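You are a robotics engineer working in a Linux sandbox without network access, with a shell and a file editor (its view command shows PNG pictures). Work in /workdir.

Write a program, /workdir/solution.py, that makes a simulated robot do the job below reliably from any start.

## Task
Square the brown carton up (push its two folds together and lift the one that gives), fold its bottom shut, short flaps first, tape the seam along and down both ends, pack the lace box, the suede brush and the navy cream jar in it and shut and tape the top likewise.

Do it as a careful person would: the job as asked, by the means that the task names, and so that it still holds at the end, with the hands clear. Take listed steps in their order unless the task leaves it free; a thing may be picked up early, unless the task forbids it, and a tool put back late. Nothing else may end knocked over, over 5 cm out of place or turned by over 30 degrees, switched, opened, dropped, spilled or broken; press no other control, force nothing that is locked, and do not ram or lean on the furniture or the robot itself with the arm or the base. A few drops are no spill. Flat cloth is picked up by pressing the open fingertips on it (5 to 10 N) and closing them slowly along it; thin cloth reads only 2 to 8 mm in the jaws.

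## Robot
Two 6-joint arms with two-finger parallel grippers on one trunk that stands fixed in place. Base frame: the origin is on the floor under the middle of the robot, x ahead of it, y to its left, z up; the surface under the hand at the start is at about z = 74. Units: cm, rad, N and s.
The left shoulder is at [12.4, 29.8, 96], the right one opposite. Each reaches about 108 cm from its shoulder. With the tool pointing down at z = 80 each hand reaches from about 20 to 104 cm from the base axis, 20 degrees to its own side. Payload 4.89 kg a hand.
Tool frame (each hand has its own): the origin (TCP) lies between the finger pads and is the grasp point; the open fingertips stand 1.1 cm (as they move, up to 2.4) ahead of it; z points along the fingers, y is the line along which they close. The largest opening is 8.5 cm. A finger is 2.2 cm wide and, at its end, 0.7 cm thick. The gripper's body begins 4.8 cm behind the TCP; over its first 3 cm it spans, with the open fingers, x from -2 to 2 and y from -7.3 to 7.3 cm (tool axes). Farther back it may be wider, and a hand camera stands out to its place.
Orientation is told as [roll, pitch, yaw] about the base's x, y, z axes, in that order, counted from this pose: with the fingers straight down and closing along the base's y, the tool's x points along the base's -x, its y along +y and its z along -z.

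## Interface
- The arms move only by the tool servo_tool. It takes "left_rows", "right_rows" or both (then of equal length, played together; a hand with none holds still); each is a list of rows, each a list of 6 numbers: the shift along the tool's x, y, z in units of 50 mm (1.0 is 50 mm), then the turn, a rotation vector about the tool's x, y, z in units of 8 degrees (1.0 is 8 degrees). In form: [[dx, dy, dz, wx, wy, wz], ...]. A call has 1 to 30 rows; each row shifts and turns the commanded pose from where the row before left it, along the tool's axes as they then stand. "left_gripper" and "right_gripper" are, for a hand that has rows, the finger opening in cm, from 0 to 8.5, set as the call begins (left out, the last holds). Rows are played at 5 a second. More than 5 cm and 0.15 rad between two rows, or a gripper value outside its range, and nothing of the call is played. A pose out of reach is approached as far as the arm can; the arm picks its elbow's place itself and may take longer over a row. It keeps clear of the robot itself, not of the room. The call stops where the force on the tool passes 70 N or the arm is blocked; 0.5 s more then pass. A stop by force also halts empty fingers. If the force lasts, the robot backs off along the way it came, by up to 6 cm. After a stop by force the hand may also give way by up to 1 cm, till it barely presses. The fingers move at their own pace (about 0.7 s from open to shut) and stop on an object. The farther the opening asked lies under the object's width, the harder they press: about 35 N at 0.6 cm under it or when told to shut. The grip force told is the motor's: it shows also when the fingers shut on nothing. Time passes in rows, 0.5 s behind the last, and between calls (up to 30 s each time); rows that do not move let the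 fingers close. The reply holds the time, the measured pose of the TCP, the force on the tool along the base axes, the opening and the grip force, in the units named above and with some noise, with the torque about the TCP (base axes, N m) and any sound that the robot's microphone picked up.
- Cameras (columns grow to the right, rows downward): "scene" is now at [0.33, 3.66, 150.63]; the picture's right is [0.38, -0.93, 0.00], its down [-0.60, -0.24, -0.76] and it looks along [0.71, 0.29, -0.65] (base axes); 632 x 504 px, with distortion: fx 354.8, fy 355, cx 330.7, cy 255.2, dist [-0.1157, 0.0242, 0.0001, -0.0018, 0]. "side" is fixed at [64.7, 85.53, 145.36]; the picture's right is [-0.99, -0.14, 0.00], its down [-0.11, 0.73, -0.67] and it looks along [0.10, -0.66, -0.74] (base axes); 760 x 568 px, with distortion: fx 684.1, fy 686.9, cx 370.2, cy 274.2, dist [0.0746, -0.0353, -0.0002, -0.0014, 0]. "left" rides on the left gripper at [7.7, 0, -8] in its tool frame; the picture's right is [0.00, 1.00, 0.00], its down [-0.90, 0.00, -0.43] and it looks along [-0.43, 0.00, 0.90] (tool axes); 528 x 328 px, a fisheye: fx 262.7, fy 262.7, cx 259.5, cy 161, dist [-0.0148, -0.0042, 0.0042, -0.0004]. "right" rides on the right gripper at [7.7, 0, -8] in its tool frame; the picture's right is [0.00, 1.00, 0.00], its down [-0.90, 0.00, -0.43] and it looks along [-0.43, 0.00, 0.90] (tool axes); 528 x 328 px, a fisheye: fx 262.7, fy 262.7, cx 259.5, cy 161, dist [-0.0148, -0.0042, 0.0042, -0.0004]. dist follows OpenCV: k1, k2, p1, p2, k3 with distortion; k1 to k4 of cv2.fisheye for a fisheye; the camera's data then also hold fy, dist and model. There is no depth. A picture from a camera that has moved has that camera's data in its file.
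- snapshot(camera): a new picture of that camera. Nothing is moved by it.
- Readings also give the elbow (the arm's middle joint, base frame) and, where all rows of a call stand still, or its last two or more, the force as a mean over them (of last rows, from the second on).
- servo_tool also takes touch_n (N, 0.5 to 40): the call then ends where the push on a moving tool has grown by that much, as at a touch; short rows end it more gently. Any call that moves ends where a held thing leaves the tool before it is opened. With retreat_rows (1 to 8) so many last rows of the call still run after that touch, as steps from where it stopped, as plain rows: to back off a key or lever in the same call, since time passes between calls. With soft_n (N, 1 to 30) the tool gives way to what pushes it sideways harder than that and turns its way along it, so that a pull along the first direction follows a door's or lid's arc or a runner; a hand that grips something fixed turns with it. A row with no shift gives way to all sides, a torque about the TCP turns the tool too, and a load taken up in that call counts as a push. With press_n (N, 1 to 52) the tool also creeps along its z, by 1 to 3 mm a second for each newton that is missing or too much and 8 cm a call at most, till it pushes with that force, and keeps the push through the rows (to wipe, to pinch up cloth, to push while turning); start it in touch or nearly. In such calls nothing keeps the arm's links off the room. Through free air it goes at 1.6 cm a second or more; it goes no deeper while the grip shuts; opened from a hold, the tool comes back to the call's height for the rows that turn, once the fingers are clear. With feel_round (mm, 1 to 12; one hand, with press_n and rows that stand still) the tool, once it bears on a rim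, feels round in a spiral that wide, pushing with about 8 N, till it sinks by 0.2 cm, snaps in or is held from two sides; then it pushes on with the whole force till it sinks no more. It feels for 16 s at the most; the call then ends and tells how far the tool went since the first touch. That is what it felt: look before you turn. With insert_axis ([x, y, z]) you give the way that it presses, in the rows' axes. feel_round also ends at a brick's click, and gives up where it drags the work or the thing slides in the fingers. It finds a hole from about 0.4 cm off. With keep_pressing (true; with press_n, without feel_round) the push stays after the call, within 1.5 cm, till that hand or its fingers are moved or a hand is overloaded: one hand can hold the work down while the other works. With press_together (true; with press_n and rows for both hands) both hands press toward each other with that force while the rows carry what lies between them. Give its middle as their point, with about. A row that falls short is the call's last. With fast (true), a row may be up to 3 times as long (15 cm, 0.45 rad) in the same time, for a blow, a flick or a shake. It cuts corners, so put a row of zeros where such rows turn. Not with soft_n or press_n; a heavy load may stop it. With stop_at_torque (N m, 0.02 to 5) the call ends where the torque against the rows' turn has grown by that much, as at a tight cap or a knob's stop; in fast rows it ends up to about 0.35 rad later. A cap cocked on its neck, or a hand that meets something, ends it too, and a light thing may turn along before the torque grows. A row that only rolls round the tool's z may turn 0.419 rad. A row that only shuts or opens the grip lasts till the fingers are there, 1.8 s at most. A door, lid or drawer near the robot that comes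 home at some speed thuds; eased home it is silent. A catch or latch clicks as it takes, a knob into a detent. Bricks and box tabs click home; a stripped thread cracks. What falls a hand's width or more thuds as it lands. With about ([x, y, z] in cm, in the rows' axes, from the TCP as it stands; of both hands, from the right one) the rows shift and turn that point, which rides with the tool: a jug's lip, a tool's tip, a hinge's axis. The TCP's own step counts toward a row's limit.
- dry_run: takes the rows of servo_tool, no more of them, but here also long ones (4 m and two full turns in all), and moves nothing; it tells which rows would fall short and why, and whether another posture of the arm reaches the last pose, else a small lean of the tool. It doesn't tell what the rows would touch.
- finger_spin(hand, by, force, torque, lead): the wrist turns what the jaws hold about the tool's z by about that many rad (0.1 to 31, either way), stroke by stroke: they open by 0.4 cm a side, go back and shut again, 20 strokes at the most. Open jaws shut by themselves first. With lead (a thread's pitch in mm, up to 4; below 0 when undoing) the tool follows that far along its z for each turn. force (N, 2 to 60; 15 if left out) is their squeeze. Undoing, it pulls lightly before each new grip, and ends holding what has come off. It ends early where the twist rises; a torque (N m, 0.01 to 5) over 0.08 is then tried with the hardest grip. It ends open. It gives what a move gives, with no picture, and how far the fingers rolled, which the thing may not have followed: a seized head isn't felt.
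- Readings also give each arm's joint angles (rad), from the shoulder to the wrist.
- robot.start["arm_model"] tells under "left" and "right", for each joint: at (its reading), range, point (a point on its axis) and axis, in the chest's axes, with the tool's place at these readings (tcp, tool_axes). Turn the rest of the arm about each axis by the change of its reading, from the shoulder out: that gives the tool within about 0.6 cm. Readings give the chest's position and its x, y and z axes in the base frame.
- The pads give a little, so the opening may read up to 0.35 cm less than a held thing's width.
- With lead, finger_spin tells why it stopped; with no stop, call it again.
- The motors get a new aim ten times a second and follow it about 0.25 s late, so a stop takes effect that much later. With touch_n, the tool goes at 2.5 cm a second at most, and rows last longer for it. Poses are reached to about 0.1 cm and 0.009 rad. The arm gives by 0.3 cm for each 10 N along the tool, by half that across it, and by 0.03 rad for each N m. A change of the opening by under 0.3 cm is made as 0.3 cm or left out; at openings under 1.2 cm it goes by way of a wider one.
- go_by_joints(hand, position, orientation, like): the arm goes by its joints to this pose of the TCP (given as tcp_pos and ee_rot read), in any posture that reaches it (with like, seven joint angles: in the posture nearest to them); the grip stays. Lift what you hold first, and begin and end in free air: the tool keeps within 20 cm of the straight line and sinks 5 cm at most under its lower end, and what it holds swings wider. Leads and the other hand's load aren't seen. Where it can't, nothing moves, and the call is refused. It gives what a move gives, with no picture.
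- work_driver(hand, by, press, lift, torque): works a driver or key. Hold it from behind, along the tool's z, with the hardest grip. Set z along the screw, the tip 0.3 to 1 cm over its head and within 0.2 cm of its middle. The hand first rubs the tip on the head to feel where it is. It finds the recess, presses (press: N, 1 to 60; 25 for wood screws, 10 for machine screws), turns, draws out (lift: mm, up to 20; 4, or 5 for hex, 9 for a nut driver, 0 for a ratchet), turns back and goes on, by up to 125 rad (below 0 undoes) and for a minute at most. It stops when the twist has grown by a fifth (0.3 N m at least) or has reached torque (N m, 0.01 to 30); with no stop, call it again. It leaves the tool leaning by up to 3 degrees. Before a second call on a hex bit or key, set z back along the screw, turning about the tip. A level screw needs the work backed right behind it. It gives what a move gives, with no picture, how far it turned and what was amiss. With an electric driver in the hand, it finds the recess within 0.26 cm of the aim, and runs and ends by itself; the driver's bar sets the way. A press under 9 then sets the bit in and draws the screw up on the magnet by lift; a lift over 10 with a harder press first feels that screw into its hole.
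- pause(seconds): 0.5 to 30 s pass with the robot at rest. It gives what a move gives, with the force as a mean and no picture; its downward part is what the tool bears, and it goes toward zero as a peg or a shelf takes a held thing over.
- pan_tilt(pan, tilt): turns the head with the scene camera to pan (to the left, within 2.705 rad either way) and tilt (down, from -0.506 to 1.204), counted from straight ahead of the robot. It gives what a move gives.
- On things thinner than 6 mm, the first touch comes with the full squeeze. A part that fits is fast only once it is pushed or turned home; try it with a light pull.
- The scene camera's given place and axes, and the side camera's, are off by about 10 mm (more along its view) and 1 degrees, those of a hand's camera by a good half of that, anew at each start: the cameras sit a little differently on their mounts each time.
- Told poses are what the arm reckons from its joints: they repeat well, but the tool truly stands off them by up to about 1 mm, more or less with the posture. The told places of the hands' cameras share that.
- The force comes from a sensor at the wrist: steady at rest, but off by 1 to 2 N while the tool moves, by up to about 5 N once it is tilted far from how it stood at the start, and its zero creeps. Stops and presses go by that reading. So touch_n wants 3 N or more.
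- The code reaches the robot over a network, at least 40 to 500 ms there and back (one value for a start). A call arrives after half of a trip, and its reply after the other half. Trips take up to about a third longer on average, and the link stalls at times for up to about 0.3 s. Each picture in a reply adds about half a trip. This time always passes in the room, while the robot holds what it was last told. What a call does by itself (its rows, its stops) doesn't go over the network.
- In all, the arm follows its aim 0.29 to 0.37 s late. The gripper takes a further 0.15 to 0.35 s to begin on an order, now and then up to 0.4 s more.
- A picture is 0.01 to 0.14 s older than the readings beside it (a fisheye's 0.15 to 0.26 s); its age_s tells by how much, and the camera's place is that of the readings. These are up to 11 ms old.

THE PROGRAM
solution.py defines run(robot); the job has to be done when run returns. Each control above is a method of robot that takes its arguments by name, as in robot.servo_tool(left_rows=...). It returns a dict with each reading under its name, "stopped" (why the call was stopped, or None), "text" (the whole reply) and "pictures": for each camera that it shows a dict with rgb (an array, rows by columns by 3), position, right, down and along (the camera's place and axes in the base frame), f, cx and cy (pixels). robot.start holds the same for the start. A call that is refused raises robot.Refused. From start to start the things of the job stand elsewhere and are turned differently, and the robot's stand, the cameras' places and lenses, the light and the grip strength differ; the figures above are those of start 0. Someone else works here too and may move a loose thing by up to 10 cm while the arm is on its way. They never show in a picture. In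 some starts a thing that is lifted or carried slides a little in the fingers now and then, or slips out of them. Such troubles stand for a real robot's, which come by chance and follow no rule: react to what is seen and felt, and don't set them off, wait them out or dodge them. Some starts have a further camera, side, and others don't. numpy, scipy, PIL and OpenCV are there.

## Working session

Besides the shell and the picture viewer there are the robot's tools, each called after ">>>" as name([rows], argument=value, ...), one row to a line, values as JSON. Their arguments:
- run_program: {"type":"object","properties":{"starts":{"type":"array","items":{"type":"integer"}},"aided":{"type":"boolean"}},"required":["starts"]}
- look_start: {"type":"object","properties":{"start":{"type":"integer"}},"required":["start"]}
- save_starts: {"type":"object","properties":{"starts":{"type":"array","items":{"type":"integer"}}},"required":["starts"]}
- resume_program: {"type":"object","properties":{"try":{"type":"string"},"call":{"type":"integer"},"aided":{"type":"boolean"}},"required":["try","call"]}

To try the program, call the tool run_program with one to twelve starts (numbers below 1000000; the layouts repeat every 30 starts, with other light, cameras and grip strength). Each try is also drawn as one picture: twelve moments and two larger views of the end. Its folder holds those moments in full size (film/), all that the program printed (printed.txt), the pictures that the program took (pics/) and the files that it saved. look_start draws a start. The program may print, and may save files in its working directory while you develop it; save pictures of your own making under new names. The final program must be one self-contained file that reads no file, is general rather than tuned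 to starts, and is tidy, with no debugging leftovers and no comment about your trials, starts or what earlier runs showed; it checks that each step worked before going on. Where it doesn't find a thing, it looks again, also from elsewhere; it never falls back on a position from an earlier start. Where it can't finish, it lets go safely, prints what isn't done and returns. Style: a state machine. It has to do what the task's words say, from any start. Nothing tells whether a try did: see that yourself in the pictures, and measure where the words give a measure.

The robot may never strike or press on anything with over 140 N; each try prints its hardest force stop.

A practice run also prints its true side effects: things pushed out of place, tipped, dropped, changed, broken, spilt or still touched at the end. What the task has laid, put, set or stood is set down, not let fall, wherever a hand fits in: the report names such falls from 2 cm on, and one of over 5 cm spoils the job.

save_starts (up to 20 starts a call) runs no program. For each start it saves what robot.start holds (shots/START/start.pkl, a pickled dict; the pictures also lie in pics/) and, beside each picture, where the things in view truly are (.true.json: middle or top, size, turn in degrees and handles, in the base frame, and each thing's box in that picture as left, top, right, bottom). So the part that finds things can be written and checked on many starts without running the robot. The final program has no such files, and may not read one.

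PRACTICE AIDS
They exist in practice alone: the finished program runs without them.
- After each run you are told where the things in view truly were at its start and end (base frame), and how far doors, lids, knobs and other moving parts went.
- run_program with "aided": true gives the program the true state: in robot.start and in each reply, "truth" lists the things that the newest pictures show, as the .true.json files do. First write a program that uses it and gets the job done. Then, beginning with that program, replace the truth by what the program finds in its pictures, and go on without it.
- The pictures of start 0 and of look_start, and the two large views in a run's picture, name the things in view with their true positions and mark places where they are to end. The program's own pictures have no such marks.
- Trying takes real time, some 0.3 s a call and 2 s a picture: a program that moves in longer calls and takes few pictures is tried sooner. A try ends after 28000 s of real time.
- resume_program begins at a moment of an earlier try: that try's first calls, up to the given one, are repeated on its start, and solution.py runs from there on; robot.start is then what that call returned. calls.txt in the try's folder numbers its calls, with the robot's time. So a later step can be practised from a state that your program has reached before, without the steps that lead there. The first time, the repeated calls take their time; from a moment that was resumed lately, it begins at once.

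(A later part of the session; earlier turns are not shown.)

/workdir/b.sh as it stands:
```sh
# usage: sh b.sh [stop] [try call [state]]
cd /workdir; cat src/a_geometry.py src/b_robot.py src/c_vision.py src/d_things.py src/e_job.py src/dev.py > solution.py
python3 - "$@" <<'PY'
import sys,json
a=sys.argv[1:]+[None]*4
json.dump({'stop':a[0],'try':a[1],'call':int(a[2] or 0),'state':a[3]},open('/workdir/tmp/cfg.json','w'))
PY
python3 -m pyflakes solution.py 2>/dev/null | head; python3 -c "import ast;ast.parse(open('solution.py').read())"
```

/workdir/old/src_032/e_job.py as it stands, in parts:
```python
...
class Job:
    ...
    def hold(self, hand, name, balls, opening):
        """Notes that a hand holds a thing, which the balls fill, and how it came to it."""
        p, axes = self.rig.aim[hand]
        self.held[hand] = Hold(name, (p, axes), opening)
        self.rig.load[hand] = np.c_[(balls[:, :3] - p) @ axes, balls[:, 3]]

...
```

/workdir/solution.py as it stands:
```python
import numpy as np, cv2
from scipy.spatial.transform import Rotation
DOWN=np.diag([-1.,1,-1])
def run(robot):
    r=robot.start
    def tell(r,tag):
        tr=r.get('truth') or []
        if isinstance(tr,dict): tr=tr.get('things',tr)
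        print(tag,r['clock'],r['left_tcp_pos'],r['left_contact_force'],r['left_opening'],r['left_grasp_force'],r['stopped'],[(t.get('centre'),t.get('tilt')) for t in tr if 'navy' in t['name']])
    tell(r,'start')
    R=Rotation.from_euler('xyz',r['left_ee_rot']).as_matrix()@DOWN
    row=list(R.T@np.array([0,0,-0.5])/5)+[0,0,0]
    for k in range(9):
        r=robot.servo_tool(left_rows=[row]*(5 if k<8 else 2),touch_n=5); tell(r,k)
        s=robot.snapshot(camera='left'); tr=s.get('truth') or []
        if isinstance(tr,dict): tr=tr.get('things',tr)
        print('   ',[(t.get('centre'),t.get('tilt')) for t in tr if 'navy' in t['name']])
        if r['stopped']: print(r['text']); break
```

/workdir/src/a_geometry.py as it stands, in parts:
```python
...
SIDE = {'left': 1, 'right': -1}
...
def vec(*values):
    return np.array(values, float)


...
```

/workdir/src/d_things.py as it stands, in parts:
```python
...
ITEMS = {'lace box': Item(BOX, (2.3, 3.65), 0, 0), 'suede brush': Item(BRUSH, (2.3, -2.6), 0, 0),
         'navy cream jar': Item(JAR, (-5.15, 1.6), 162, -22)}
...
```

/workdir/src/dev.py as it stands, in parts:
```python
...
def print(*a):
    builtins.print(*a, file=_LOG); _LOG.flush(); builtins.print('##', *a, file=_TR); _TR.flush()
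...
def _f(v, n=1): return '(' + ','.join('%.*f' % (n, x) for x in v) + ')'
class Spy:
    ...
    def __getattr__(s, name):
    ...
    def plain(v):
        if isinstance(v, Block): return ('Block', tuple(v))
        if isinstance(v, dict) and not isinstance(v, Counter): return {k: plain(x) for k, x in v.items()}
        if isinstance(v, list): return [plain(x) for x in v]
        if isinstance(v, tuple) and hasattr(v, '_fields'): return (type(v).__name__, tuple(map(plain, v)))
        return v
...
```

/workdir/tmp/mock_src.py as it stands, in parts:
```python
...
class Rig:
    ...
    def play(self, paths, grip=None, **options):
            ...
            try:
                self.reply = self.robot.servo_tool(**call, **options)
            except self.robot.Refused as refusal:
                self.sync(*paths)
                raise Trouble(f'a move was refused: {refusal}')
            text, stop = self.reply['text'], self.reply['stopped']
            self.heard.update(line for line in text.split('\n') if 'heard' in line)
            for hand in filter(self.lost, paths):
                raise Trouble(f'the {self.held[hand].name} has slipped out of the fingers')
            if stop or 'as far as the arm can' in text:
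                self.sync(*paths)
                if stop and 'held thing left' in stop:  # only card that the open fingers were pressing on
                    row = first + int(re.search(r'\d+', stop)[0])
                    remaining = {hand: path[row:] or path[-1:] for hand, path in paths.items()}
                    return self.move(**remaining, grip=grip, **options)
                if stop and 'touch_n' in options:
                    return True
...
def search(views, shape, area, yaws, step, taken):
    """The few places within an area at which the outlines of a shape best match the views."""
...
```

>>> resume_program(try="073_start193", call=251, aided=true)

```text
start 193: the program ran to its end; ended at 689 s after 6 calls; force stops 0; side effects: kit cream is still touched; kit cream was dropped, not set down; navy cream jar was let fall 8 cm into its place; picture: runs/074_start193/film.png
truly, at the start (base frame, cm): brown carton middle [72.3, 44.8, 74.2], turned -90.0 degrees; lace box middle [95.5, 10.6, 75.3], turned -173.0 degrees; brown carton inside top [67.8, 44.8, 82.8], turned -90.0 degrees; suede brush middle [85.9, 10.2, 76.1], turned -99.0 degrees; navy cream jar middle [65.9, 11.1, 76.1], turned -55.0 degrees; brown carton left bottom flap middle [63.3, 48.3, 74.9], turned to 0.0 degrees (shut 90.0, open 0.0); brown carton front bottom flap middle [62.9, 44.8, 74.2], turned to 0.0 degrees (shut 90.0, open 0.0); brown carton right bottom flap middle [63.3, 24.3, 74.5], turned to -0.0 degrees (shut 90.0, open 0.0); brown carton back bottom flap middle [62.9, 27.8, 75.2], turned to 0.0 degrees (shut 90.0, open 0.0); brown carton left wall middle [72.3, 48.3, 74.9], turned to 2.0 degrees (shut 90.0, open 0.0); polishing cloth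 middle [81.1, -10.9, 76.1], its own corners [[75.2, -3.9, 74.2], [73.0, -13.5, 74.2], [88.2, -11.1, 74.2], [86.5, 0.4, 74.3]], 30% lying open; brown carton back wall middle [72.3, 27.8, 75.2], turned to 178.0 degrees (shut 90.0, open 0.0); brown carton left top flap middle [81.3, 48.3, 74.9], turned to 0.0 degrees (shut 90.0, open 0.0); brown carton back top flap middle [81.7, 27.8, 75.2], turned to 0.0 degrees (shut 90.0, open 0.0)
truly, at the end (base frame, cm): brown carton middle [75.5, 31.8, 79.2], turned -89.0 degrees; lace box middle [69.3, 35.6, 76.0], turned 0.0 degrees; brown carton inside top [66.8, 31.7, 74.8], turned -89.0 degrees; suede brush middle [69.4, 29.7, 76.6], turned 0.0 degrees; navy cream jar middle [61.8, 33.5, 76.6], turned 27.0 degrees; brown carton back wall middle [58.1, 32.0, 79.2], turned to 88.5 degrees (shut 90.0, open 0.0); brown carton back bottom flap middle [62.4, 32.1, 74.2], turned to 90.0 degrees (shut 90.0, open 0.0); brown carton back top flap middle [58.2, 32.0, 88.6], turned to 0.4 degrees (shut 90.0, open 0.0); brown carton left bottom flap middle [66.6, 39.8, 74.6], turned to 90.0 degrees (shut 90.0, open 0.0); brown carton left wall middle [66.7, 44.1, 79.2], turned to 91.5 degrees (shut 90.0, open 0.0); brown carton front bottom flap middle [71.2, 31.7, 74.2], turned to 90.3 degrees (shut 90.0, open 0.0); brown carton right bottom flap middle [67.0, 24.1, 74.6], turned to 90.0 degrees (shut 90.0, open 0.0); brown carton left top flap middle [66.7, 44.0, 88.2], turned to 0.7 degrees (shut 90.0, open 0.0); brown carton right wall middle [66.9, 19.7, 79.2], turned to 91.5 degrees (shut 90.0, open 0.0); brown carton front top flap middle [75.5, 31.8, 88.6], turned to 0.0 degrees (shut 90.0, open 0.0); brown carton right top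 flap middle [67.0, 19.8, 88.2], turned to 0.3 degrees (shut 90.0, open 0.0)
truly, parts that move: brown carton left bottom flap turns from 90 (shut) to 0 (open) degrees: 0 at the start, 0 to 167 on the way, 90 at the end; brown carton front bottom flap turns from 90 (shut) to 0 (open) degrees: 0 at the start, -0.7 to 90.4 on the way, 90.3 at the end; brown carton right bottom flap turns from 90 (shut) to 0 (open) degrees: -0 at the start, -0 to 161.5 on the way, 90 at the end; brown carton back bottom flap turns from 90 (shut) to 0 (open) degrees: 0 at the start, -0.5 to 90.5 on the way, 90 at the end; brown carton left wall turns from 90 (shut) to 0 (open) degrees: 2 at the start, 2 to 135 on the way, 91.5 at the end; brown carton back wall turns from 90 (shut) to 0 (open) degrees: 178 at the start, 45 to 178 on the way, 88.5 at the end; brown carton left top flap turns from 90 (shut) to 0 (open) degrees: 0 at the start, -1.2 to 1.7 on the way, 0.7 at the end; brown carton back top flap turns from 90 (shut) to 0 (open) degrees: 0 at the start, 0 to 2.8 on the way, 0.4 at the end
start 682.6 [61.81, 33.66, 88.26] [-1.6, 1.8, 0.5] 3.01 0.1 stopped in row 23 (left hand): the held thing left the tool; the commanded pose is now the measured one [([61.8, 33.5, 76.6], 5)]
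0 684.5 [61.77, 33.64, 85.8] [-1.5, 1.5, 0.6] 3.01 0.1 None [([61.8, 33.5, 76.6], 5)]
    [([61.8, 33.5, 76.6], 5)]
1 686.7 [61.77, 33.66, 83.31] [-1.0, 1.3, 1.1] 3.01 0.0 None [([61.8, 33.5, 76.6], 5)]
    [([61.8, 33.5, 76.6], 5)]
2 688.9 [61.85, 33.62, 81.52] [-1.5, 1.5, 1.9] 3.01 0.1 stopped in row 5 (left hand): the force on the tool changed by as much as was asked; the commanded pose now lies on the row's line, as far along as the tool got [([61.8, 33.5, 76.6], 5)]
    [([61.8, 33.5, 76.6], 5)]
clock: 688.9
left_tcp_pos: [61.85, 33.62, 81.52]
left_ee_rot: [0.003, -0.382, 2.828]
left_contact_force: [-1.5, 1.5, 1.9]
left_torque: [-0.25, -0.18, 0.0]
left_opening: 3.01
left_grasp_force: 0.1
left_joint angles: [-0.035, 0.588, 0.0, 1.637, 1.862, 1.696, 2.815]
left_elbow: [29.61, 42.11, 131.41]
right_tcp_pos: [46.13, -32.0, 106.11]
right_ee_rot: [-0.002, 0.0, 0.005]
right_contact_force: [0.5, 0.1, 0.4]
right_torque: [-0.02, 0.09, 0.01]
right_opening: 8.51
right_grasp_force: 0.0
right_joint angles: [-0.086, -0.223, 0.0, 1.977, 1.754, 1.573, -0.089]
right_elbow: [-3.31, -40.5, 137.41]
left joints allow a turn about the tool's z of: [5.76, -0.175]
chest position: [-0.02, -0.0, 95.99]
chest axes: [[1.0, 0.0, 0.0], [0.0, 1.0, 0.0], [0.0, 0.0, 1.0]]
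head pan, tilt: [0.391, 0.775]
stopped in row 5 (left hand): the force on the tool changed by as much as was asked; the commanded pose now lies on the row's line, as far along as the tool got
```

```bash
cd /workdir && sed -i 's/\[row\]\*(5 if k<8 else 2)/[row]*(12 if k==0 else 2)/; s/for k in range(9)/for k in range(12)/; s/print(r\[.text.\]); break/break/' solution.py && tail -12 solution.py
```

```text
        tr=r.get('truth') or []
        if isinstance(tr,dict): tr=tr.get('things',tr)
        print(tag,r['clock'],r['left_tcp_pos'],r['left_contact_force'],r['left_opening'],r['left_grasp_force'],r['stopped'],[(t.get('centre'),t.get('tilt')) for t in tr if 'navy' in t['name']])
    tell(r,'start')
    R=Rotation.from_euler('xyz',r['left_ee_rot']).as_matrix()@DOWN
    row=list(R.T@np.array([0,0,-0.5])/5)+[0,0,0]
    for k in range(12):
        r=robot.servo_tool(left_rows=[row]*(12 if k==0 else 2),touch_n=5); tell(r,k)
        s=robot.snapshot(camera='left'); tr=s.get('truth') or []
        if isinstance(tr,dict): tr=tr.get('things',tr)
        print('   ',[(t.get('centre'),t.get('tilt')) for t in tr if 'navy' in t['name']])
        if r['stopped']: break
```

>>> resume_program(try="073_start193", call=250, aided=true)

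```text
start 193: the program ran to its end; ended at 688 s after 10 calls; force stops 0; side effects: kit cream was dropped, not set down; navy cream jar was let fall 8 cm into its place; picture: runs/075_start193/film.png
truly, at the start (base frame, cm): brown carton middle [72.3, 44.8, 74.2], turned -90.0 degrees; lace box middle [95.5, 10.6, 75.3], turned -173.0 degrees; brown carton inside top [67.8, 44.8, 82.8], turned -90.0 degrees; suede brush middle [85.9, 10.2, 76.1], turned -99.0 degrees; navy cream jar middle [65.9, 11.1, 76.1], turned -55.0 degrees; brown carton left bottom flap middle [63.3, 48.3, 74.9], turned to 0.0 degrees (shut 90.0, open 0.0); brown carton front bottom flap middle [62.9, 44.8, 74.2], turned to 0.0 degrees (shut 90.0, open 0.0); brown carton right bottom flap middle [63.3, 24.3, 74.5], turned to -0.0 degrees (shut 90.0, open 0.0); brown carton back bottom flap middle [62.9, 27.8, 75.2], turned to 0.0 degrees (shut 90.0, open 0.0); brown carton left wall middle [72.3, 48.3, 74.9], turned to 2.0 degrees (shut 90.0, open 0.0); polishing cloth middle [81.1, -10.9, 76.1], its own corners [[75.2, -3.9, 74.2], [73.0, -13.5, 74.2], [88.2, -11.1, 74.2], [86.5, 0.4, 74.3]], 30% lying open; brown carton back wall middle [72.3, 27.8, 75.2], turned to 178.0 degrees (shut 90.0, open 0.0); brown carton left top flap middle [81.3, 48.3, 74.9], turned to 0.0 degrees (shut 90.0, open 0.0); brown carton back top flap middle [81.7, 27.8, 75.2], turned to 0.0 degrees (shut 90.0, open 0.0)
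truly, at the end (base frame, cm): brown carton middle [75.5, 31.8, 79.2], turned -89.0 degrees; lace box middle [69.3, 35.6, 76.0], turned 0.0 degrees; brown carton inside top [66.8, 31.7, 74.8], turned -89.0 degrees; suede brush middle [69.4, 29.7, 76.6], turned 0.0 degrees; navy cream jar middle [60.9, 30.8, 76.8], turned 2.0 degrees; brown carton back top flap middle [58.2, 32.0, 88.6], turned to 0.4 degrees (shut 90.0, open 0.0); brown carton back wall middle [58.1, 32.0, 79.2], turned to 88.5 degrees (shut 90.0, open 0.0); brown carton left top flap middle [66.7, 44.0, 88.2], turned to 0.7 degrees (shut 90.0, open 0.0); brown carton front top flap middle [75.5, 31.8, 88.6], turned to 0.0 degrees (shut 90.0, open 0.0); brown carton right top flap middle [67.0, 19.7, 88.2], turned to 0.3 degrees (shut 90.0, open 0.0); brown carton back bottom flap middle [62.4, 32.1, 74.2], turned to 90.0 degrees (shut 90.0, open 0.0); brown carton left wall middle [66.7, 44.1, 79.2], turned to 91.5 degrees (shut 90.0, open 0.0); brown carton left bottom flap middle [66.6, 39.8, 74.6], turned to 90.0 degrees (shut 90.0, open 0.0); brown carton front bottom flap middle [71.2, 31.7, 74.2], turned to 90.3 degrees (shut 90.0, open 0.0); brown carton right wall middle [66.9, 19.7, 79.2], turned to 91.5 degrees (shut 90.0, open 0.0); brown carton right bottom flap middle [67.0, 24.0, 74.6], turned to 90.0 degrees (shut 90.0, open 0.0)
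truly, parts that move: brown carton left bottom flap turns from 90 (shut) to 0 (open) degrees: 0 at the start, 0 to 167 on the way, 90 at the end; brown carton front bottom flap turns from 90 (shut) to 0 (open) degrees: 0 at the start, -0.7 to 90.4 on the way, 90.3 at the end; brown carton right bottom flap turns from 90 (shut) to 0 (open) degrees: -0 at the start, -0 to 161.5 on the way, 90 at the end; brown carton back bottom flap turns from 90 (shut) to 0 (open) degrees: 0 at the start, -0.5 to 90.5 on the way, 90 at the end; brown carton left wall turns from 90 (shut) to 0 (open) degrees: 2 at the start, 2 to 135 on the way, 91.5 at the end; brown carton back wall turns from 90 (shut) to 0 (open) degrees: 178 at the start, 45 to 178 on the way, 88.5 at the end; brown carton left top flap turns from 90 (shut) to 0 (open) degrees: 0 at the start, -1.2 to 1.7 on the way, 0.7 at the end; brown carton back top flap turns from 90 (shut) to 0 (open) degrees: 0 at the start, 0 to 2.8 on the way, 0.4 at the end
start 677.5 [61.75, 33.64, 99.17] [-1.3, 1.3, -0.3] 4.51 31.5 None [([61.8, 33.6, 94.9], 2)]
0 680.8 [61.79, 33.63, 93.21] [-1.4, 1.6, -0.4] 4.51 31.8 None [([61.8, 33.5, 88.9], 2)]
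    [([61.8, 33.5, 88.9], 2)]
1 682.4 [61.79, 33.65, 92.19] [-1.6, 1.5, -0.3] 4.51 31.7 None [([61.8, 33.6, 87.9], 2)]
    [([61.8, 33.6, 87.9], 2)]
2 684.0 [61.77, 33.66, 91.17] [-2.1, 1.5, 0.0] 4.51 31.9 None [([61.8, 33.6, 86.9], 2)]
    [([61.8, 33.6, 86.9], 2)]
3 685.5 [61.78, 33.67, 90.23] [-1.1, 1.8, -0.5] 4.51 32.0 None [([61.8, 33.6, 85.9], 2)]
    [([61.8, 33.6, 86.0], 2)]
4 687.4 [61.77, 33.67, 89.27] [-0.9, 1.4, 0.9] 3.01 0.0 stopped in row 2 (left hand): the held thing left the tool; the commanded pose is now the measured one [([61.2, 31.5, 77.2], 71)]
    [([60.9, 30.8, 76.8], 90)]
```

```bash
cd /workdir && grep -l "slipped\|turned in the fingers\|on its way down" runs/*/log.txt runs/*/printed.txt 2>/dev/null | while read f; do d=$(dirname $f); if ! grep -q DROP $f; then echo "$d: $(grep -h 'slipped\|turned in the\|on its way down' $f | tr '\n' ';' | sed 's/ out of the fingers//g; s/the //g' | cut -c1-170)"; fi; done | tail -40; grep -h "pick.*grip" runs/066_start18[0-3]/trace.txt | cut -c1-110 | head -20
```

```text
runs/028_start3: pack: navy cream jar meets something on its way down;pack: navy cream jar meets something on its way down;
runs/029_start2: pack: navy cream jar meets something on its way down;pack: navy cream jar meets something on its way down;pack: navy cream jar meets something on its way down;
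runs/031_start1: gather: lace box meets something on its way down;The lace box has slipped.;
runs/033_start1:    TROUBLE navy cream jar has slipped 151 (72.2,1.4,82.9);
runs/033_start5:    TROUBLE tape gun meets something on its way down 36 (80.8,55.8,79.3);   TROUBLE2 tape gun meets something on its way down;   TROUBLE navy cream jar has slipped 48 (70.
runs/048_start11: pack: lace box has slipped;
runs/048_start14: tape: tape gun has turned in fingers;
runs/048_start29: return_gun: tape gun has slipped;
runs/049_start14: tape: tape gun has turned in fingers;
runs/050_start17: pack: navy cream jar has slipped;
runs/050_start8: tape: tape gun has slipped;
runs/056_start30: gather: navy cream jar has slipped;
runs/056_start54: gather: lace box has slipped;
runs/059_start36: return_gun: tape gun has slipped;
runs/060_start121: gather: navy cream jar has slipped;
runs/060_start129: gather: suede brush has slipped;
runs/062_start132: pack: lace box has slipped;
runs/062_start134: gather: navy cream jar has slipped;
runs/062_start136: gather: lace box has slipped;
runs/062_start141: tape: tape gun has turned in fingers;tape: tape gun has turned in fingers;
runs/062_start143: pack: suede brush has slipped;
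runs/064_start147: gather: lace box meets something on its way down;gather: lace box meets something on its way down;gather: lace box meets something on its way down;gather: lace box meets 
runs/064_start148: pack: navy cream jar has slipped;
runs/064_start157: tape: tape gun has turned in fingers;take_gun: tape gun has slipped;tape: tape gun has turned in fingers;tape: tape gun has turned in fingers;
runs/066_start184: tape: tape gun has turned in fingers;return_gun: tape gun has slipped;return_gun: tape gun has slipped;
runs/066_start187: gather: navy cream jar has slipped;
runs/069_start28: return_gun: tape gun has slipped;
runs/071_start10: return_gun: tape gun has slipped;
runs/073_start193: pack: navy cream jar has slipped;
43 t108 relocate:1150>pick:1247>grip:256 1 L(65.2,7.6,77.3) F(0.1,0.4,0.7) o4.8 
228 t554 set_in:1740>pick:1247>grip:256 1 L(86.8,15.1,76.7) F(0.2,0.6,0.0) o4.1 
243 t593 set_in:1740>pick:1247>grip:256 1 L(81.1,3.4,77.5) F(0.3,0.2,-0.4) o3.6 
258 t634 set_in:1740>pick:1247>grip:256 1 L(65.8,3.9,77.7) F(1.3,0.3,-1.4) o4.8 
44 t116 relocate:1150>pick:1247>grip:256 1 L(72.2,1.2,77.4) F(0.1,0.8,0.6) o4.8 
261 t677 set_in:1740>pick:1247>grip:256 1 L(83.8,0.0,77.6) F(-1.1,0.7,0.8) o3.6 
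276 t720 set_in:1740>pick:1247>grip:256 1 L(90.1,7.8,77.7) F(1.1,1.1,-0.2) o4.8 
292 t769 relocate:1150>pick:1247>grip:256 1 R(95.2,2.5,77.0) F(1.2,-1.1,-0.4) o4.1 
307 t816 set_in:1740>pick:1247>grip:256 1 L(88.7,5.8,76.6) F(0.2,0.8,0.5) o4.1 
44 t118 relocate:1150>pick:1247>grip:256 1 L(75.1,4.8,77.5) F(-0.1,-0.4,-0.1) o4.8 
58 t151 relocate:1150>pick:1247>grip:256 1 L(87.4,-3.0,77.8) F(-0.7,-0.3,0.0) o3.6 
88 t215 relocate:1150>pick:1247>grip:256 1 L(91.7,2.9,76.9) F(-0.3,-0.7,0.1) o4.1 
252 t643 set_in:1740>pick:1247>grip:256 1 L(89.0,10.2,76.7) F(0.2,-0.5,0.0) o4.1 
267 t691 set_in:1740>pick:1247>grip:256 1 L(82.8,-0.2,77.6) F(0.1,-0.7,0.3) o3.6 
283 t745 set_in:1740>pick:1247>grip:256 1 L(70.8,-0.1,77.6) F(-0.1,0.3,-0.2) o4.8 
43 t117 relocate:1150>pick:1247>grip:256 1 L(70.8,-0.5,77.4) F(0.1,1.3,0.4) o4.8 
56 t152 relocate:1150>pick:1247>grip:256 1 L(94.9,-1.4,77.0) F(1.8,1.6,0.4) o4.1 
224 t599 set_in:1740>pick:1247>grip:256 1 L(70.6,-5.9,76.7) F(0.2,0.8,1.3) o4.1 
239 t649 set_in:1740>pick:1247>grip:256 1 L(83.4,1.0,77.6) F(-0.1,0.5,1.1) o3.6 
255 t702 set_in:1740>pick:1247>grip:256 1 L(90.4,9.8,77.7) F(-1.1,1.7,1.3) o4.8 
```

```bash
cd /workdir && cat > tmp/x_off.py <<'EOF'

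# ---- practice: logs where a held item truly sits in the hand
_work = work
def work(job, state):
    spy = job.rig.robot; plain = Spy.__getattr__(spy, 'servo_tool'); st = dict(gone=0.0, hold=None)
    def servo(**kw):
        hs = [h for h in SIDE if job.rig.held[h] and job.rig.held[h].name in ITEMS and h + '_rows' in kw]
        if not hs: return plain(**kw)
        h = hs[0]; rows = kw[h + '_rows']; hold = job.rig.held[h]
        if st['hold'] is not hold: st['hold'], st['gone'] = hold, 0.0; print('  HOLD', hold.name, h)
        size = 30 if 'touch_n' in kw and len(rows) < 20 else 12 if 'touch_n' in kw else 3
        for k in range(0, len(rows), size):
            rep = plain(**{**kw, h + '_rows': rows[k:k + size]})
            st['gone'] += 5 * np.linalg.norm(np.array(rows[k:k + size])[:, :3], axis=1).sum()
            tr = rep.get('truth') or []
            if isinstance(tr, dict): tr = tr.get('things', tr)
            t = [t for t in tr if t['name'] == hold.name]
            ax = Rotation.from_euler('xyz', rep[h + '_ee_rot']).as_matrix() @ DOWN
            off = (np.array(t[0]['centre']) - rep[h + '_tcp_pos']) @ ax if t else vec(0, 0, 0)
            print('    n%d t%.1f gone%.0f z%.1f' % (spy.n, rep['clock'], st['gone'], rep[h + '_tcp_pos'][2]), _f(off), 'tilt', t and t[0].get('tilt'), 'o', rep[h + '_opening'], 'g', rep[h + '_grasp_force'], (rep['stopped'] or '')[:60])
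            if rep['stopped']: break
        return rep
    spy.servo_tool = servo
    _work(job, state)
EOF
sh b.sh short_flaps:top && cat tmp/x_off.py >> solution.py
```

```text
(no output)
```

>>> run_program(starts=[193,141,157,14,187], aided=true)

```text
start 193: the program ran to its end; ended at 759 s after 315 calls; force stops 0; side effects: none; picture: runs/076_start193/film.png
truly, at the start (base frame, cm): brown carton middle [72.3, 44.8, 74.2], turned -90.0 degrees; lace box middle [95.5, 10.6, 75.3], turned -173.0 degrees; brown carton inside top [67.8, 44.8, 82.8], turned -90.0 degrees; suede brush middle [85.9, 10.2, 76.1], turned -99.0 degrees; navy cream jar middle [65.9, 11.1, 76.1], turned -55.0 degrees; brown carton left bottom flap middle [63.3, 48.3, 74.9], turned to 0.0 degrees (shut 90.0, open 0.0); brown carton front bottom flap middle [62.9, 44.8, 74.2], turned to 0.0 degrees (shut 90.0, open 0.0); brown carton right bottom flap middle [63.3, 24.3, 74.5], turned to -0.0 degrees (shut 90.0, open 0.0); brown carton back bottom flap middle [62.9, 27.8, 75.2], turned to 0.0 degrees (shut 90.0, open 0.0); brown carton left wall middle [72.3, 48.3, 74.9], turned to 2.0 degrees (shut 90.0, open 0.0); polishing cloth middle [81.1, -10.9, 76.1], its own corners [[75.2, -3.9, 74.2], [73.0, -13.5, 74.2], [88.2, -11.1, 74.2], [86.5, 0.4, 74.3]], 30% lying open; brown carton back wall middle [72.3, 27.8, 75.2], turned to 178.0 degrees (shut 90.0, open 0.0); brown carton left top flap middle [81.3, 48.3, 74.9], turned to 0.0 degrees (shut 90.0, open 0.0); brown carton back top flap middle [81.7, 27.8, 75.2], turned to 0.0 degrees (shut 90.0, open 0.0)
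truly, at the end (base frame, cm): brown carton middle [75.4, 32.0, 79.2], turned -90.0 degrees; lace box middle [69.2, 35.7, 76.0], turned 0.0 degrees; brown carton inside top [66.7, 32.0, 74.8], turned -90.0 degrees; suede brush middle [69.1, 29.8, 76.6], turned 0.0 degrees; navy cream jar middle [61.7, 33.7, 76.7], turned 14.0 degrees; brown carton back top flap middle [58.0, 32.2, 88.6], turned to 0.1 degrees (shut 90.0, open 0.0); brown carton left top flap middle [66.6, 44.2, 88.2], turned to 0.8 degrees (shut 90.0, open 0.0); brown carton front top flap middle [75.4, 32.0, 88.6], turned to 0.1 degrees (shut 90.0, open 0.0); brown carton right top flap middle [66.7, 19.9, 88.2], turned to -0.4 degrees (shut 90.0, open 0.0); brown carton back wall middle [58.0, 32.2, 79.2], turned to 89.3 degrees (shut 90.0, open 0.0); brown carton left wall middle [66.6, 44.3, 79.2], turned to 90.7 degrees (shut 90.0, open 0.0); brown carton right wall middle [66.7, 19.9, 79.2], turned to 90.7 degrees (shut 90.0, open 0.0); brown cream jar middle [67.4, -38.6, 76.9], turned 0.0 degrees; brown carton back bottom flap middle [62.3, 32.2, 74.2], turned to 90.1 degrees (shut 90.0, open 0.0); brown carton left bottom flap middle [66.6, 40.0, 74.6], turned to 89.9 degrees (shut 90.0, open 0.0); brown carton front bottom flap middle [71.1, 32.0, 74.2], turned to 90.2 degrees (shut 90.0, open 0.0)
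truly, parts that move: brown carton left bottom flap turns from 90 (shut) to 0 (open) degrees: 0 at the start, 0 to 166.6 on the way, 89.9 at the end; brown carton front bottom flap turns from 90 (shut) to 0 (open) degrees: 0 at the start, -1.1 to 90.3 on the way, 90.2 at the end; brown carton right bottom flap turns from 90 (shut) to 0 (open) degrees: -0 at the start, -0 to 164.7 on the way, 89.9 at the end; brown carton back bottom flap turns from 90 (shut) to 0 (open) degrees: 0 at the start, -0.6 to 90.6 on the way, 90.1 at the end; brown carton left wall turns from 90 (shut) to 0 (open) degrees: 2 at the start, 2 to 135 on the way, 90.7 at the end; brown carton back wall turns from 90 (shut) to 0 (open) degrees: 178 at the start, 45 to 178 on the way, 89.3 at the end; brown carton left top flap turns from 90 (shut) to 0 (open) degrees: 0 at the start, 0 to 1.3 on the way, 0.8 at the end; brown carton back top flap turns from 90 (shut) to 0 (open) degrees: 0 at the start, 0 to 2.8 on the way, 0.1 at the end

start 141: the program ran to its end; ended at 733 s after 297 calls; force stops 0; side effects: none; picture: runs/076_start141/film.png
truly, at the start (base frame, cm): brown carton middle [77.3, 41.0, 74.2], turned -90.0 degrees; lace box middle [95.9, 3.1, 75.4], turned -50.0 degrees; brown carton inside top [72.8, 41.0, 82.8], turned -90.0 degrees; suede brush middle [78.1, 2.8, 76.1], turned -172.0 degrees; navy cream jar middle [68.2, 6.4, 76.1], turned -90.0 degrees; brown carton right bottom flap middle [68.3, 20.5, 74.5], turned to -0.0 degrees (shut 90.0, open 0.0); brown carton front bottom flap middle [67.9, 41.0, 74.2], turned to 0.0 degrees (shut 90.0, open 0.0); brown carton left bottom flap middle [68.3, 44.5, 74.9], turned to 0.0 degrees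 (shut 90.0, open 0.0); brown carton back bottom flap middle [67.9, 24.0, 75.2], turned to 0.0 degrees (shut 90.0, open 0.0); polishing cloth middle [81.1, -15.8, 76.1], its own corners [[75.2, -8.8, 74.2], [73.0, -18.5, 74.2], [88.2, -16.0, 74.2], [86.5, -4.5, 74.3]], 30% lying open; brown carton back wall middle [77.3, 24.0, 75.2], turned to 178.0 degrees (shut 90.0, open 0.0); brown carton left wall middle [77.3, 44.5, 74.9], turned to 2.0 degrees (shut 90.0, open 0.0)
truly, at the end (base frame, cm): brown carton middle [78.2, 31.9, 79.2], turned -89.0 degrees; lace box middle [71.7, 35.9, 76.0], turned 1.0 degrees; brown carton inside top [69.6, 31.8, 74.8], turned -89.0 degrees; suede brush middle [72.1, 29.8, 76.6], turned -179.0 degrees; navy cream jar middle [64.3, 33.7, 76.7], turned -31.0 degrees; brown carton back top flap middle [60.9, 32.2, 88.6], turned to 0.9 degrees (shut 90.0, open 0.0); brown carton left top flap middle [69.3, 44.2, 88.2], turned to 0.0 degrees (shut 90.0, open 0.0); brown carton front top flap middle [78.2, 31.9, 88.6], turned to 0.5 degrees (shut 90.0, open 0.0); brown carton right top flap middle [69.8, 19.9, 88.2], turned to 0.0 degrees (shut 90.0, open 0.0); brown carton back wall middle [60.9, 32.2, 79.2], turned to 88.4 degrees (shut 90.0, open 0.0); brown carton left wall middle [69.3, 44.2, 79.2], turned to 91.6 degrees (shut 90.0, open 0.0); brown carton right wall middle [69.7, 19.9, 79.2], turned to 91.6 degrees (shut 90.0, open 0.0); brown carton back bottom flap middle [65.2, 32.2, 74.2], turned to 90.0 degrees (shut 90.0, open 0.0); brown carton left bottom flap middle [69.3, 39.9, 74.6], turned to 90.0 degrees (shut 90.0, open 0.0); brown carton front bottom flap middle [73.9, 31.9, 74.2], turned to 90.3 degrees (shut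 90.0, open 0.0); brown carton right bottom flap middle [69.8, 24.2, 74.6], turned to 90.0 degrees (shut 90.0, open 0.0)
truly, parts that move: brown carton right bottom flap turns from 90 (shut) to 0 (open) degrees: -0 at the start, -0 to 163.3 on the way, 90 at the end; brown carton front bottom flap turns from 90 (shut) to 0 (open) degrees: 0 at the start, -1.5 to 90.5 on the way, 90.3 at the end; brown carton left bottom flap turns from 90 (shut) to 0 (open) degrees: 0 at the start, 0 to 167.5 on the way, 90 at the end; brown carton back bottom flap turns from 90 (shut) to 0 (open) degrees: 0 at the start, -1.5 to 90.5 on the way, 90 at the end; brown carton back wall turns from 90 (shut) to 0 (open) degrees: 178 at the start, 45 to 178 on the way, 88.4 at the end; brown carton left wall turns from 90 (shut) to 0 (open) degrees: 2 at the start, 2 to 135 on the way, 91.6 at the end; brown carton back top flap turns from 90 (shut) to 0 (open) degrees: 0 at the start, -0.2 to 3.6 on the way, 0.9 at the end; brown carton front top flap turns from 90 (shut) to 0 (open) degrees: 0 at the start, -1.8 to 0.8 on the way, 0.5 at the end

start 157: the program ran to its end; ended at 1066 s after 416 calls; force stops 0; side effects: none; picture: runs/076_start157/film.png
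truly, at the start (base frame, cm): brown carton middle [84.6, 35.2, 74.2], turned -93.0 degrees; lace box middle [104.8, 4.1, 75.3], turned -177.0 degrees; brown carton inside top [80.2, 35.4, 82.8], turned -93.0 degrees; suede brush middle [88.3, 0.3, 76.0], turned 3.0 degrees; navy cream jar middle [77.2, 3.2, 76.1], turned -24.0 degrees; brown carton left bottom flap middle [75.8, 39.2, 74.9], turned to 0.0 degrees (shut 90.0, open 0.0); brown carton right bottom flap middle [74.5, 15.2, 74.5], turned to -0.0 degrees (shut 90.0, open 0.0); brown carton front bottom flap middle [75.3, 35.7, 74.2], turned to 0.0 degrees (shut 90.0, open 0.0); brown carton back bottom flap middle [74.3, 18.8, 75.2], turned to 0.0 degrees (shut 90.0, open 0.0); polishing cloth middle [91.1, -20.9, 76.1], its own corners [[85.2, -13.9, 74.2], [83.0, -23.6, 74.2], [98.2, -21.1, 74.2], [96.5, -9.6, 74.3]], 30% lying open; brown carton left wall middle [84.8, 38.7, 74.9], turned to 2.0 degrees (shut 90.0, open 0.0); brown carton back wall middle [83.6, 18.2, 75.2], turned to 178.0 degrees (shut 90.0, open 0.0)
truly, at the end (base frame, cm): brown carton middle [66.1, 18.5, 87.4], turned -81.0 degrees; lace box middle [93.7, 38.1, 75.3], turned -91.0 degrees; brown carton inside top [74.5, 20.0, 92.1], turned -81.0 degrees; suede brush middle [75.8, -5.8, 76.1], turned 30.0 degrees; navy cream jar middle [98.1, 24.1, 76.1], turned 51.0 degrees; brown carton left wall middle [72.7, 31.7, 87.4], turned to 87.7 degrees (shut 90.0, open 0.0); brown carton left bottom flap middle [73.1, 27.5, 91.6], turned to 97.3 degrees (shut 90.0, open 0.0); brown carton front bottom flap middle [69.2, 19.2, 95.2], turned to 51.7 degrees (shut 90.0, open 0.0); brown carton left top flap middle [73.0, 31.5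, 78.4], turned to 0.0 degrees (shut 90.0, open 0.0)
truly, parts that move: brown carton left bottom flap turns from 90 (shut) to 0 (open) degrees: 0 at the start, 0 to 166.9 on the way, 97.3 at the end; brown carton right bottom flap turns from 90 (shut) to 0 (open) degrees: -0 at the start, -0 to 163.3 on the way, 96.8 at the end; brown carton front bottom flap turns from 90 (shut) to 0 (open) degrees: 0 at the start, -1.4 to 87.7 on the way, 51.7 at the end; brown carton back bottom flap turns from 90 (shut) to 0 (open) degrees: 0 at the start, -0.9 to 90.5 on the way, 53.6 at the end; brown carton left wall turns from 90 (shut) to 0 (open) degrees: 2 at the start, 2 to 135 on the way, 87.7 at the end; brown carton back wall turns from 90 (shut) to 0 (open) degrees: 178 at the start, 45 to 178 on the way, 92.3 at the end; brown carton back top flap turns from 90 (shut) to 0 (open) degrees: 0 at the start, 0 to 3.3 on the way, 0.3 at the end; brown carton front top flap turns from 90 (shut) to 0 (open) degrees: 0 at the start, -1.8 to 1.7 on the way, 1.7 at the end

start 14: the program ran to its end; ended at 728 s after 316 calls; force stops 0; side effects: none; picture: runs/076_start14/film.png
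truly, at the start (base frame, cm): brown carton middle [71.0, 41.3, 74.2], turned -88.0 degrees; lace box middle [93.3, 17.9, 75.3], turned -83.0 degrees; brown carton inside top [66.6, 41.1, 82.8], turned -88.0 degrees; suede brush middle [80.5, 6.8, 76.0], turned 52.0 degrees; navy cream jar middle [64.4, 8.8, 76.1], turned -64.0 degrees; brown carton left bottom flap middle [61.9, 44.5, 74.9], turned to 0.0 degrees (shut 90.0, open 0.0); brown carton front bottom flap middle [61.7, 40.9, 74.2], turned to 0.0 degrees (shut 90.0, open 0.0); brown carton left wall middle [70.9, 44.8, 74.9], turned to 2.0 degrees (shut 90.0, open 0.0); brown carton right bottom flap middle [62.8, 20.5, 74.5], turned to -0.0 degrees (shut 90.0, open 0.0); brown carton back bottom flap middle [62.3, 24.0, 75.2], turned to 0.0 degrees (shut 90.0, open 0.0); polishing cloth middle [81.1, -15.9, 76.1], its own corners [[75.2, -8.9, 74.2], [73.0, -18.5, 74.2], [88.2, -16.1, 74.2], [86.5, -4.6, 74.3]], 30% lying open; brown carton back wall middle [71.6, 24.3, 75.2], turned to 178.0 degrees (shut 90.0, open 0.0)
truly, at the end (base frame, cm): brown carton middle [78.0, 31.8, 79.2], turned -90.0 degrees; lace box middle [71.8, 35.9, 76.0], turned 0.0 degrees; brown carton inside top [69.4, 31.7, 74.8], turned -90.0 degrees; suede brush middle [71.6, 29.8, 76.6], turned 0.0 degrees; navy cream jar middle [64.3, 33.8, 76.7], turned 8.0 degrees; brown carton back top flap middle [60.7, 32.2, 88.6], turned to 1.1 degrees (shut 90.0, open 0.0); brown carton left top flap middle [69.3, 44.2, 88.2], turned to 0.0 degrees (shut 90.0, open 0.0); brown carton front top flap middle [78.0, 31.8, 88.6], turned to 0.4 degrees (shut 90.0, open 0.0); brown carton right top flap middle [69.4, 19.8, 88.2],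 turned to -0.0 degrees (shut 90.0, open 0.0); brown carton back wall middle [60.7, 32.2, 79.2], turned to 88.3 degrees (shut 90.0, open 0.0); brown carton left wall middle [69.3, 44.2, 79.2], turned to 91.7 degrees (shut 90.0, open 0.0); brown carton right wall middle [69.4, 19.8, 79.2], turned to 91.7 degrees (shut 90.0, open 0.0); brown carton back bottom flap middle [65.0, 32.2, 74.2], turned to 90.0 degrees (shut 90.0, open 0.0); brown carton left bottom flap middle [69.2, 39.9, 74.6], turned to 90.0 degrees (shut 90.0, open 0.0); brown carton front bottom flap middle [73.7, 31.8, 74.2], turned to 90.3 degrees (shut 90.0, open 0.0); brown carton right bottom flap middle [69.5, 24.1, 74.6], turned to 90.0 degrees (shut 90.0, open 0.0)
truly, parts that move: brown carton left bottom flap turns from 90 (shut) to 0 (open) degrees: 0 at the start, 0 to 167.1 on the way, 90 at the end; brown carton front bottom flap turns from 90 (shut) to 0 (open) degrees: 0 at the start, -1.5 to 90.4 on the way, 90.3 at the end; brown carton left wall turns from 90 (shut) to 0 (open) degrees: 2 at the start, 2 to 135 on the way, 91.7 at the end; brown carton right bottom flap turns from 90 (shut) to 0 (open) degrees: -0 at the start, -0 to 164.8 on the way, 90 at the end; brown carton back bottom flap turns from 90 (shut) to 0 (open) degrees: 0 at the start, -1.5 to 90.5 on the way, 90 at the end; brown carton back wall turns from 90 (shut) to 0 (open) degrees: 178 at the start, 45 to 178 on the way, 88.3 at the end; brown carton back top flap turns from 90 (shut) to 0 (open) degrees: 0 at the start, -0.1 to 3.8 on the way, 1.1 at the end; brown carton front top flap turns from 90 (shut) to 0 (open) degrees: 0 at the start, -1.9 to 0.9 on the way, 0.4 at the end

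start 187: the program ran to its end; ended at 835 s after 373 calls; force stops 0; side effects: none; picture: runs/076_start187/film.png
truly, at the start (base frame, cm): brown carton middle [84.6, 35.2, 74.2], turned -93.0 degrees; lace box middle [104.8, 4.1, 75.3], turned -177.0 degrees; brown carton inside top [80.2, 35.4, 82.8], turned -93.0 degrees; suede brush middle [88.3, 0.3, 76.0], turned 3.0 degrees; navy cream jar middle [77.2, 3.2, 76.1], turned -24.0 degrees; brown carton left bottom flap middle [75.8, 39.2, 74.9], turned to 0.0 degrees (shut 90.0, open 0.0); brown carton front bottom flap middle [75.3, 35.7, 74.2], turned to 0.0 degrees (shut 90.0, open 0.0); polishing cloth middle [91.1, -20.9, 76.1], its own corners [[85.2, -13.9, 74.2], [83.0, -23.6, 74.2], [98.2, -21.1, 74.2], [96.5, -9.6, 74.3]], 30% lying open; brown carton left wall middle [84.8, 38.7, 74.9], turned to 2.0 degrees (shut 90.0, open 0.0); brown carton back bottom flap middle [74.3, 18.8, 75.2], turned to 0.0 degrees (shut 90.0, open 0.0); brown carton right bottom flap middle [74.5, 15.2, 74.5], turned to -0.0 degrees (shut 90.0, open 0.0); brown cream jar middle [77.4, -48.6, 76.9], turned 0.0 degrees
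truly, at the end (base frame, cm): brown carton middle [88.1, 22.2, 79.2], turned -90.0 degrees; lace box middle [82.0, 25.6, 76.0], turned 180.0 degrees; brown carton inside top [79.5, 22.1, 74.8], turned -90.0 degrees; suede brush middle [82.0, 20.0, 76.6], turned 0.0 degrees; navy cream jar middle [74.3, 23.7, 76.5], turned 28.0 degrees; brown carton back top flap middle [70.8, 22.6, 88.6], turned to 0.4 degrees (shut 90.0, open 0.0); brown carton left top flap middle [79.3, 34.6, 88.2], turned to 0.0 degrees (shut 90.0, open 0.0); brown carton front top flap middle [88.1, 22.2, 88.6], turned to 0.9 degrees (shut 90.0, open 0.0); brown carton right top flap middle [79.5, 10.2, 88.2], turned to -0.0 degrees (shut 90.0, open 0.0); brown carton back wall middle [70.8, 22.6, 79.2], turned to 88.3 degrees (shut 90.0, open 0.0); brown carton left wall middle [79.3, 34.6, 79.2], turned to 91.7 degrees (shut 90.0, open 0.0); brown carton right wall middle [79.5, 10.2, 79.2], turned to 91.7 degrees (shut 90.0, open 0.0); brown carton back bottom flap middle [75.1, 22.6, 74.2], turned to 90.1 degrees (shut 90.0, open 0.0); brown carton left bottom flap middle [79.3, 30.2, 74.6], turned to 90.0 degrees (shut 90.0, open 0.0); brown carton right bottom flap middle [79.6, 14.5, 74.6], turned to 90.0 degrees (shut 90.0, open 0.0); brown carton front bottom flap middle [83.8, 22.1, 74.2], turned to 90.3 degrees (shut 90.0, open 0.0)
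truly, parts that move: brown carton left bottom flap turns from 90 (shut) to 0 (open) degrees: 0 at the start, 0 to 168.2 on the way, 90 at the end; brown carton front bottom flap turns from 90 (shut) to 0 (open) degrees: 0 at the start, -1.5 to 90.4 on the way, 90.3 at the end; brown carton left wall turns from 90 (shut) to 0 (open) degrees: 2 at the start, 2 to 135 on the way, 91.7 at the end; brown carton back bottom flap turns from 90 (shut) to 0 (open) degrees: 0 at the start, -1.5 to 90.5 on the way, 90.1 at the end; brown carton right bottom flap turns from 90 (shut) to 0 (open) degrees: -0 at the start, -0 to 162.2 on the way, 90 at the end; brown carton back wall turns from 90 (shut) to 0 (open) degrees: 178 at the start, 45 to 178 on the way, 88.3 at the end; brown carton back top flap turns from 90 (shut) to 0 (open) degrees: 0 at the start, 0 to 2.6 on the way, 0.4 at the end; brown carton front top flap turns from 90 (shut) to 0 (open) degrees: 0 at the start, -1 to 1 on the way, 0.9 at the end
```

```bash
cd /workdir && cat > tmp/offs.py <<'EOF'
import sys,re
for r in sys.argv[1:]:
    print('==',r); last=None; prev=''
    for l in open('runs/%s/log.txt'%r):
        l=l.rstrip()
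        if l.startswith('['): continue
        if 'HOLD' in l:
            if prev: print('   last',prev)
            print(l); last=None; prev=''; continue
        m=re.search(r'\(([-\d.,]+)\) tilt',l)
        if not m: print(l[:150]); continue
        v=[float(x) for x in m[1].split(',')]
        if last is None or max(abs(a-b) for a,b in zip(v,last))>0.25: print(l[:130]); last=v; prev=''
        else: prev=l[:50]
EOF
python3 tmp/offs.py 076_start193 076_start141 076_start157 076_start14 076_start187
```

```text
== 076_start193
gather: the navy cream jar is no longer where it was
  HOLD navy cream jar left
    n56 t136.7 gone4 z81.4 (-0.2,0.0,1.2) tilt 0 o 4.77 g 31.6
   last     n61 t145.4 gone22 z77.5 (-0.1,0.0,1.2) tilt 0 
  HOLD lace box left
    n72 t170.6 gone4 z81.0 (0.9,-0.0,1.4) tilt 0 o 4.13 g 31.7
   last     n81 t185.3 gone53 z76.9 (0.8,-0.1,1.4) tilt 0 
  HOLD lace box left
    n241 t613.0 gone4 z80.8 (-0.2,0.1,1.4) tilt 0 o 4.13 g 31.6
    n258 t641.7 gone67 z83.5 (-0.2,0.0,2.3) tilt 2 o 4.13 g 32.5
   last     n259 t644.9 gone74 z78.5 (-0.3,-0.0,2.3) tilt 
  HOLD suede brush left
    n271 t671.5 gone4 z81.7 (-0.1,-0.0,1.5) tilt 1 o 3.6 g 32.3
   last     n285 t697.8 gone76 z78.2 (-0.1,-0.0,1.4) tilt 
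  HOLD navy cream jar left
    n297 t724.5 gone4 z81.7 (0.7,-0.0,1.3) tilt 2 o 4.8 g 31.7
== 076_start141
  HOLD navy cream jar left
    n44 t118.1 gone4 z81.5 (0.1,0.0,1.2) tilt 0 o 4.75 g 29.3
   last     n49 t126.9 gone18 z77.4 (-0.0,0.0,1.2) tilt 0 
  HOLD lace box left
    n61 t156.3 gone4 z81.0 (0.9,0.0,1.4) tilt 1 o 4.13 g 29.6
   last     n65 t163.8 gone22 z76.9 (0.8,0.0,1.4) tilt 1 o
  HOLD lace box left
    n229 t594.1 gone4 z80.8 (0.4,0.0,1.4) tilt 0 o 4.13 g 29.3
    n235 t602.9 gone39 z103.6 (0.4,0.0,1.7) tilt 1 o 4.13 g 30.5
   last     n242 t619.8 gone81 z77.9 (0.4,0.1,1.8) tilt 1 
  HOLD suede brush left
    n254 t643.2 gone4 z81.6 (0.0,0.2,1.4) tilt 1 o 3.59 g 29.4
    n259 t650.7 gone33 z101.7 (0.1,0.0,1.7) tilt 1 o 3.59 g 29.7
   last     n266 t667.6 gone76 z78.5 (0.0,0.1,1.7) tilt 0 
  HOLD navy cream jar left
    n278 t695.8 gone4 z81.7 (0.5,-0.0,1.3) tilt 3 o 4.81 g 29.5
== 076_start157
  HOLD navy cream jar left
    n43 t115.3 gone4 z81.6 (0.4,0.0,1.4) tilt 0 o 4.8 g 19.2
   last     n52 t130.2 gone56 z77.5 (0.4,0.0,1.4) tilt 0 o
  HOLD suede brush left
    n63 t153.4 gone4 z81.8 (-0.1,0.1,1.7) tilt 0 o 3.6 g 19.9
   last     n68 t161.8 gone26 z77.8 (-0.1,0.1,1.6) tilt 0 
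  HOLD lace box left
    n94 t214.5 gone4 z81.0 (0.4,0.0,1.6) tilt 0 o 4.16 g 19.5
tape: the tape gun has turned in the fingers
tape: the tape gun has turned in the fingers
tape: the tape gun has turned in the fingers
tape: the tape gun has turned in the fingers
tape: the tape gun has turned in the fingers
tape: the tape gun has turned in the fingers
tape: the tape gun has turned in the fingers
tape: the tape gun has turned in the fingers
Not done: fold the bottom shut, tape the bottom, pack the lace box, pack the suede brush, pack the navy cream jar, fold the top shut, tape the top
== 076_start14
  HOLD navy cream jar left
    n44 t113.6 gone4 z81.5 (-0.4,-0.0,1.3) tilt 0 o 4.8 g 19.6
   last     n49 t122.3 gone18 z77.4 (-0.3,-0.0,1.3) tilt 0
  HOLD lace box left
    n209 t529.8 gone4 z80.7 (0.1,-0.1,1.3) tilt 0 o 4.12 g 19.8
   last     n221 t553.3 gone77 z77.3 (0.2,-0.0,1.2) tilt 0
  HOLD suede brush left
    n233 t576.2 gone4 z81.7 (0.0,0.1,3.6) tilt 2 o 3.6 g 19.6
pack: the suede brush meets something on its way down
   last     n261 t621.1 gone147 z79.6 (0.0,0.0,3.6) tilt 1
  HOLD suede brush left
    n272 t641.4 gone4 z81.7 (0.2,0.0,1.6) tilt 0 o 3.6 g 20.0
    n280 t652.7 gone53 z99.3 (0.2,-0.0,1.9) tilt 0 o 3.6 g 19.6
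   last     n285 t665.9 gone75 z78.7 (0.2,0.0,2.0) tilt 0 
  HOLD navy cream jar left
    n297 t693.3 gone4 z81.7 (0.5,0.0,1.4) tilt 0 o 4.72 g 19.2
== 076_start187
gather: the navy cream jar is no longer where it was
  HOLD navy cream jar left
    n56 t137.5 gone4 z81.6 (-0.4,0.0,1.3) tilt 0 o 4.79 g 21.7
   last     n70 t157.8 gone55 z77.5 (-0.5,0.0,1.3) tilt 0 
  HOLD suede brush left
    n81 t176.8 gone4 z81.8 (-0.1,0.1,1.7) tilt 0 o 3.56 g 22.1
   last     n86 t184.8 gone26 z77.8 (-0.0,0.1,1.6) tilt 0 
  HOLD lace box left
    n112 t234.2 gone4 z81.0 (0.4,0.1,1.6) tilt 0 o 4.17 g 22.0
   last     n122 t249.2 gone58 z76.9 (0.3,0.0,1.6) tilt 0 
  HOLD lace box left
    n286 t665.8 gone4 z80.8 (-0.2,0.1,1.4) tilt 0 o 4.12 g 22.0
   last     n301 t695.2 gone74 z77.4 (-0.2,0.1,1.4) tilt 0
  HOLD suede brush left
    n314 t725.8 gone4 z81.7 (-0.2,0.1,1.4) tilt 0 o 3.56 g 22.5
    n316 t728.1 gone11 z88.5 (-0.2,0.1,1.8) tilt 1 o 3.61 g 21.7
   last     n327 t749.1 gone76 z78.5 (-0.2,0.1,1.8) tilt 0
  HOLD navy cream jar left
    n339 t778.5 gone4 z81.7 (0.7,-0.0,1.4) tilt 0 o 4.76 g 22.4
pack: the lace box stays as it lies in the carton
```

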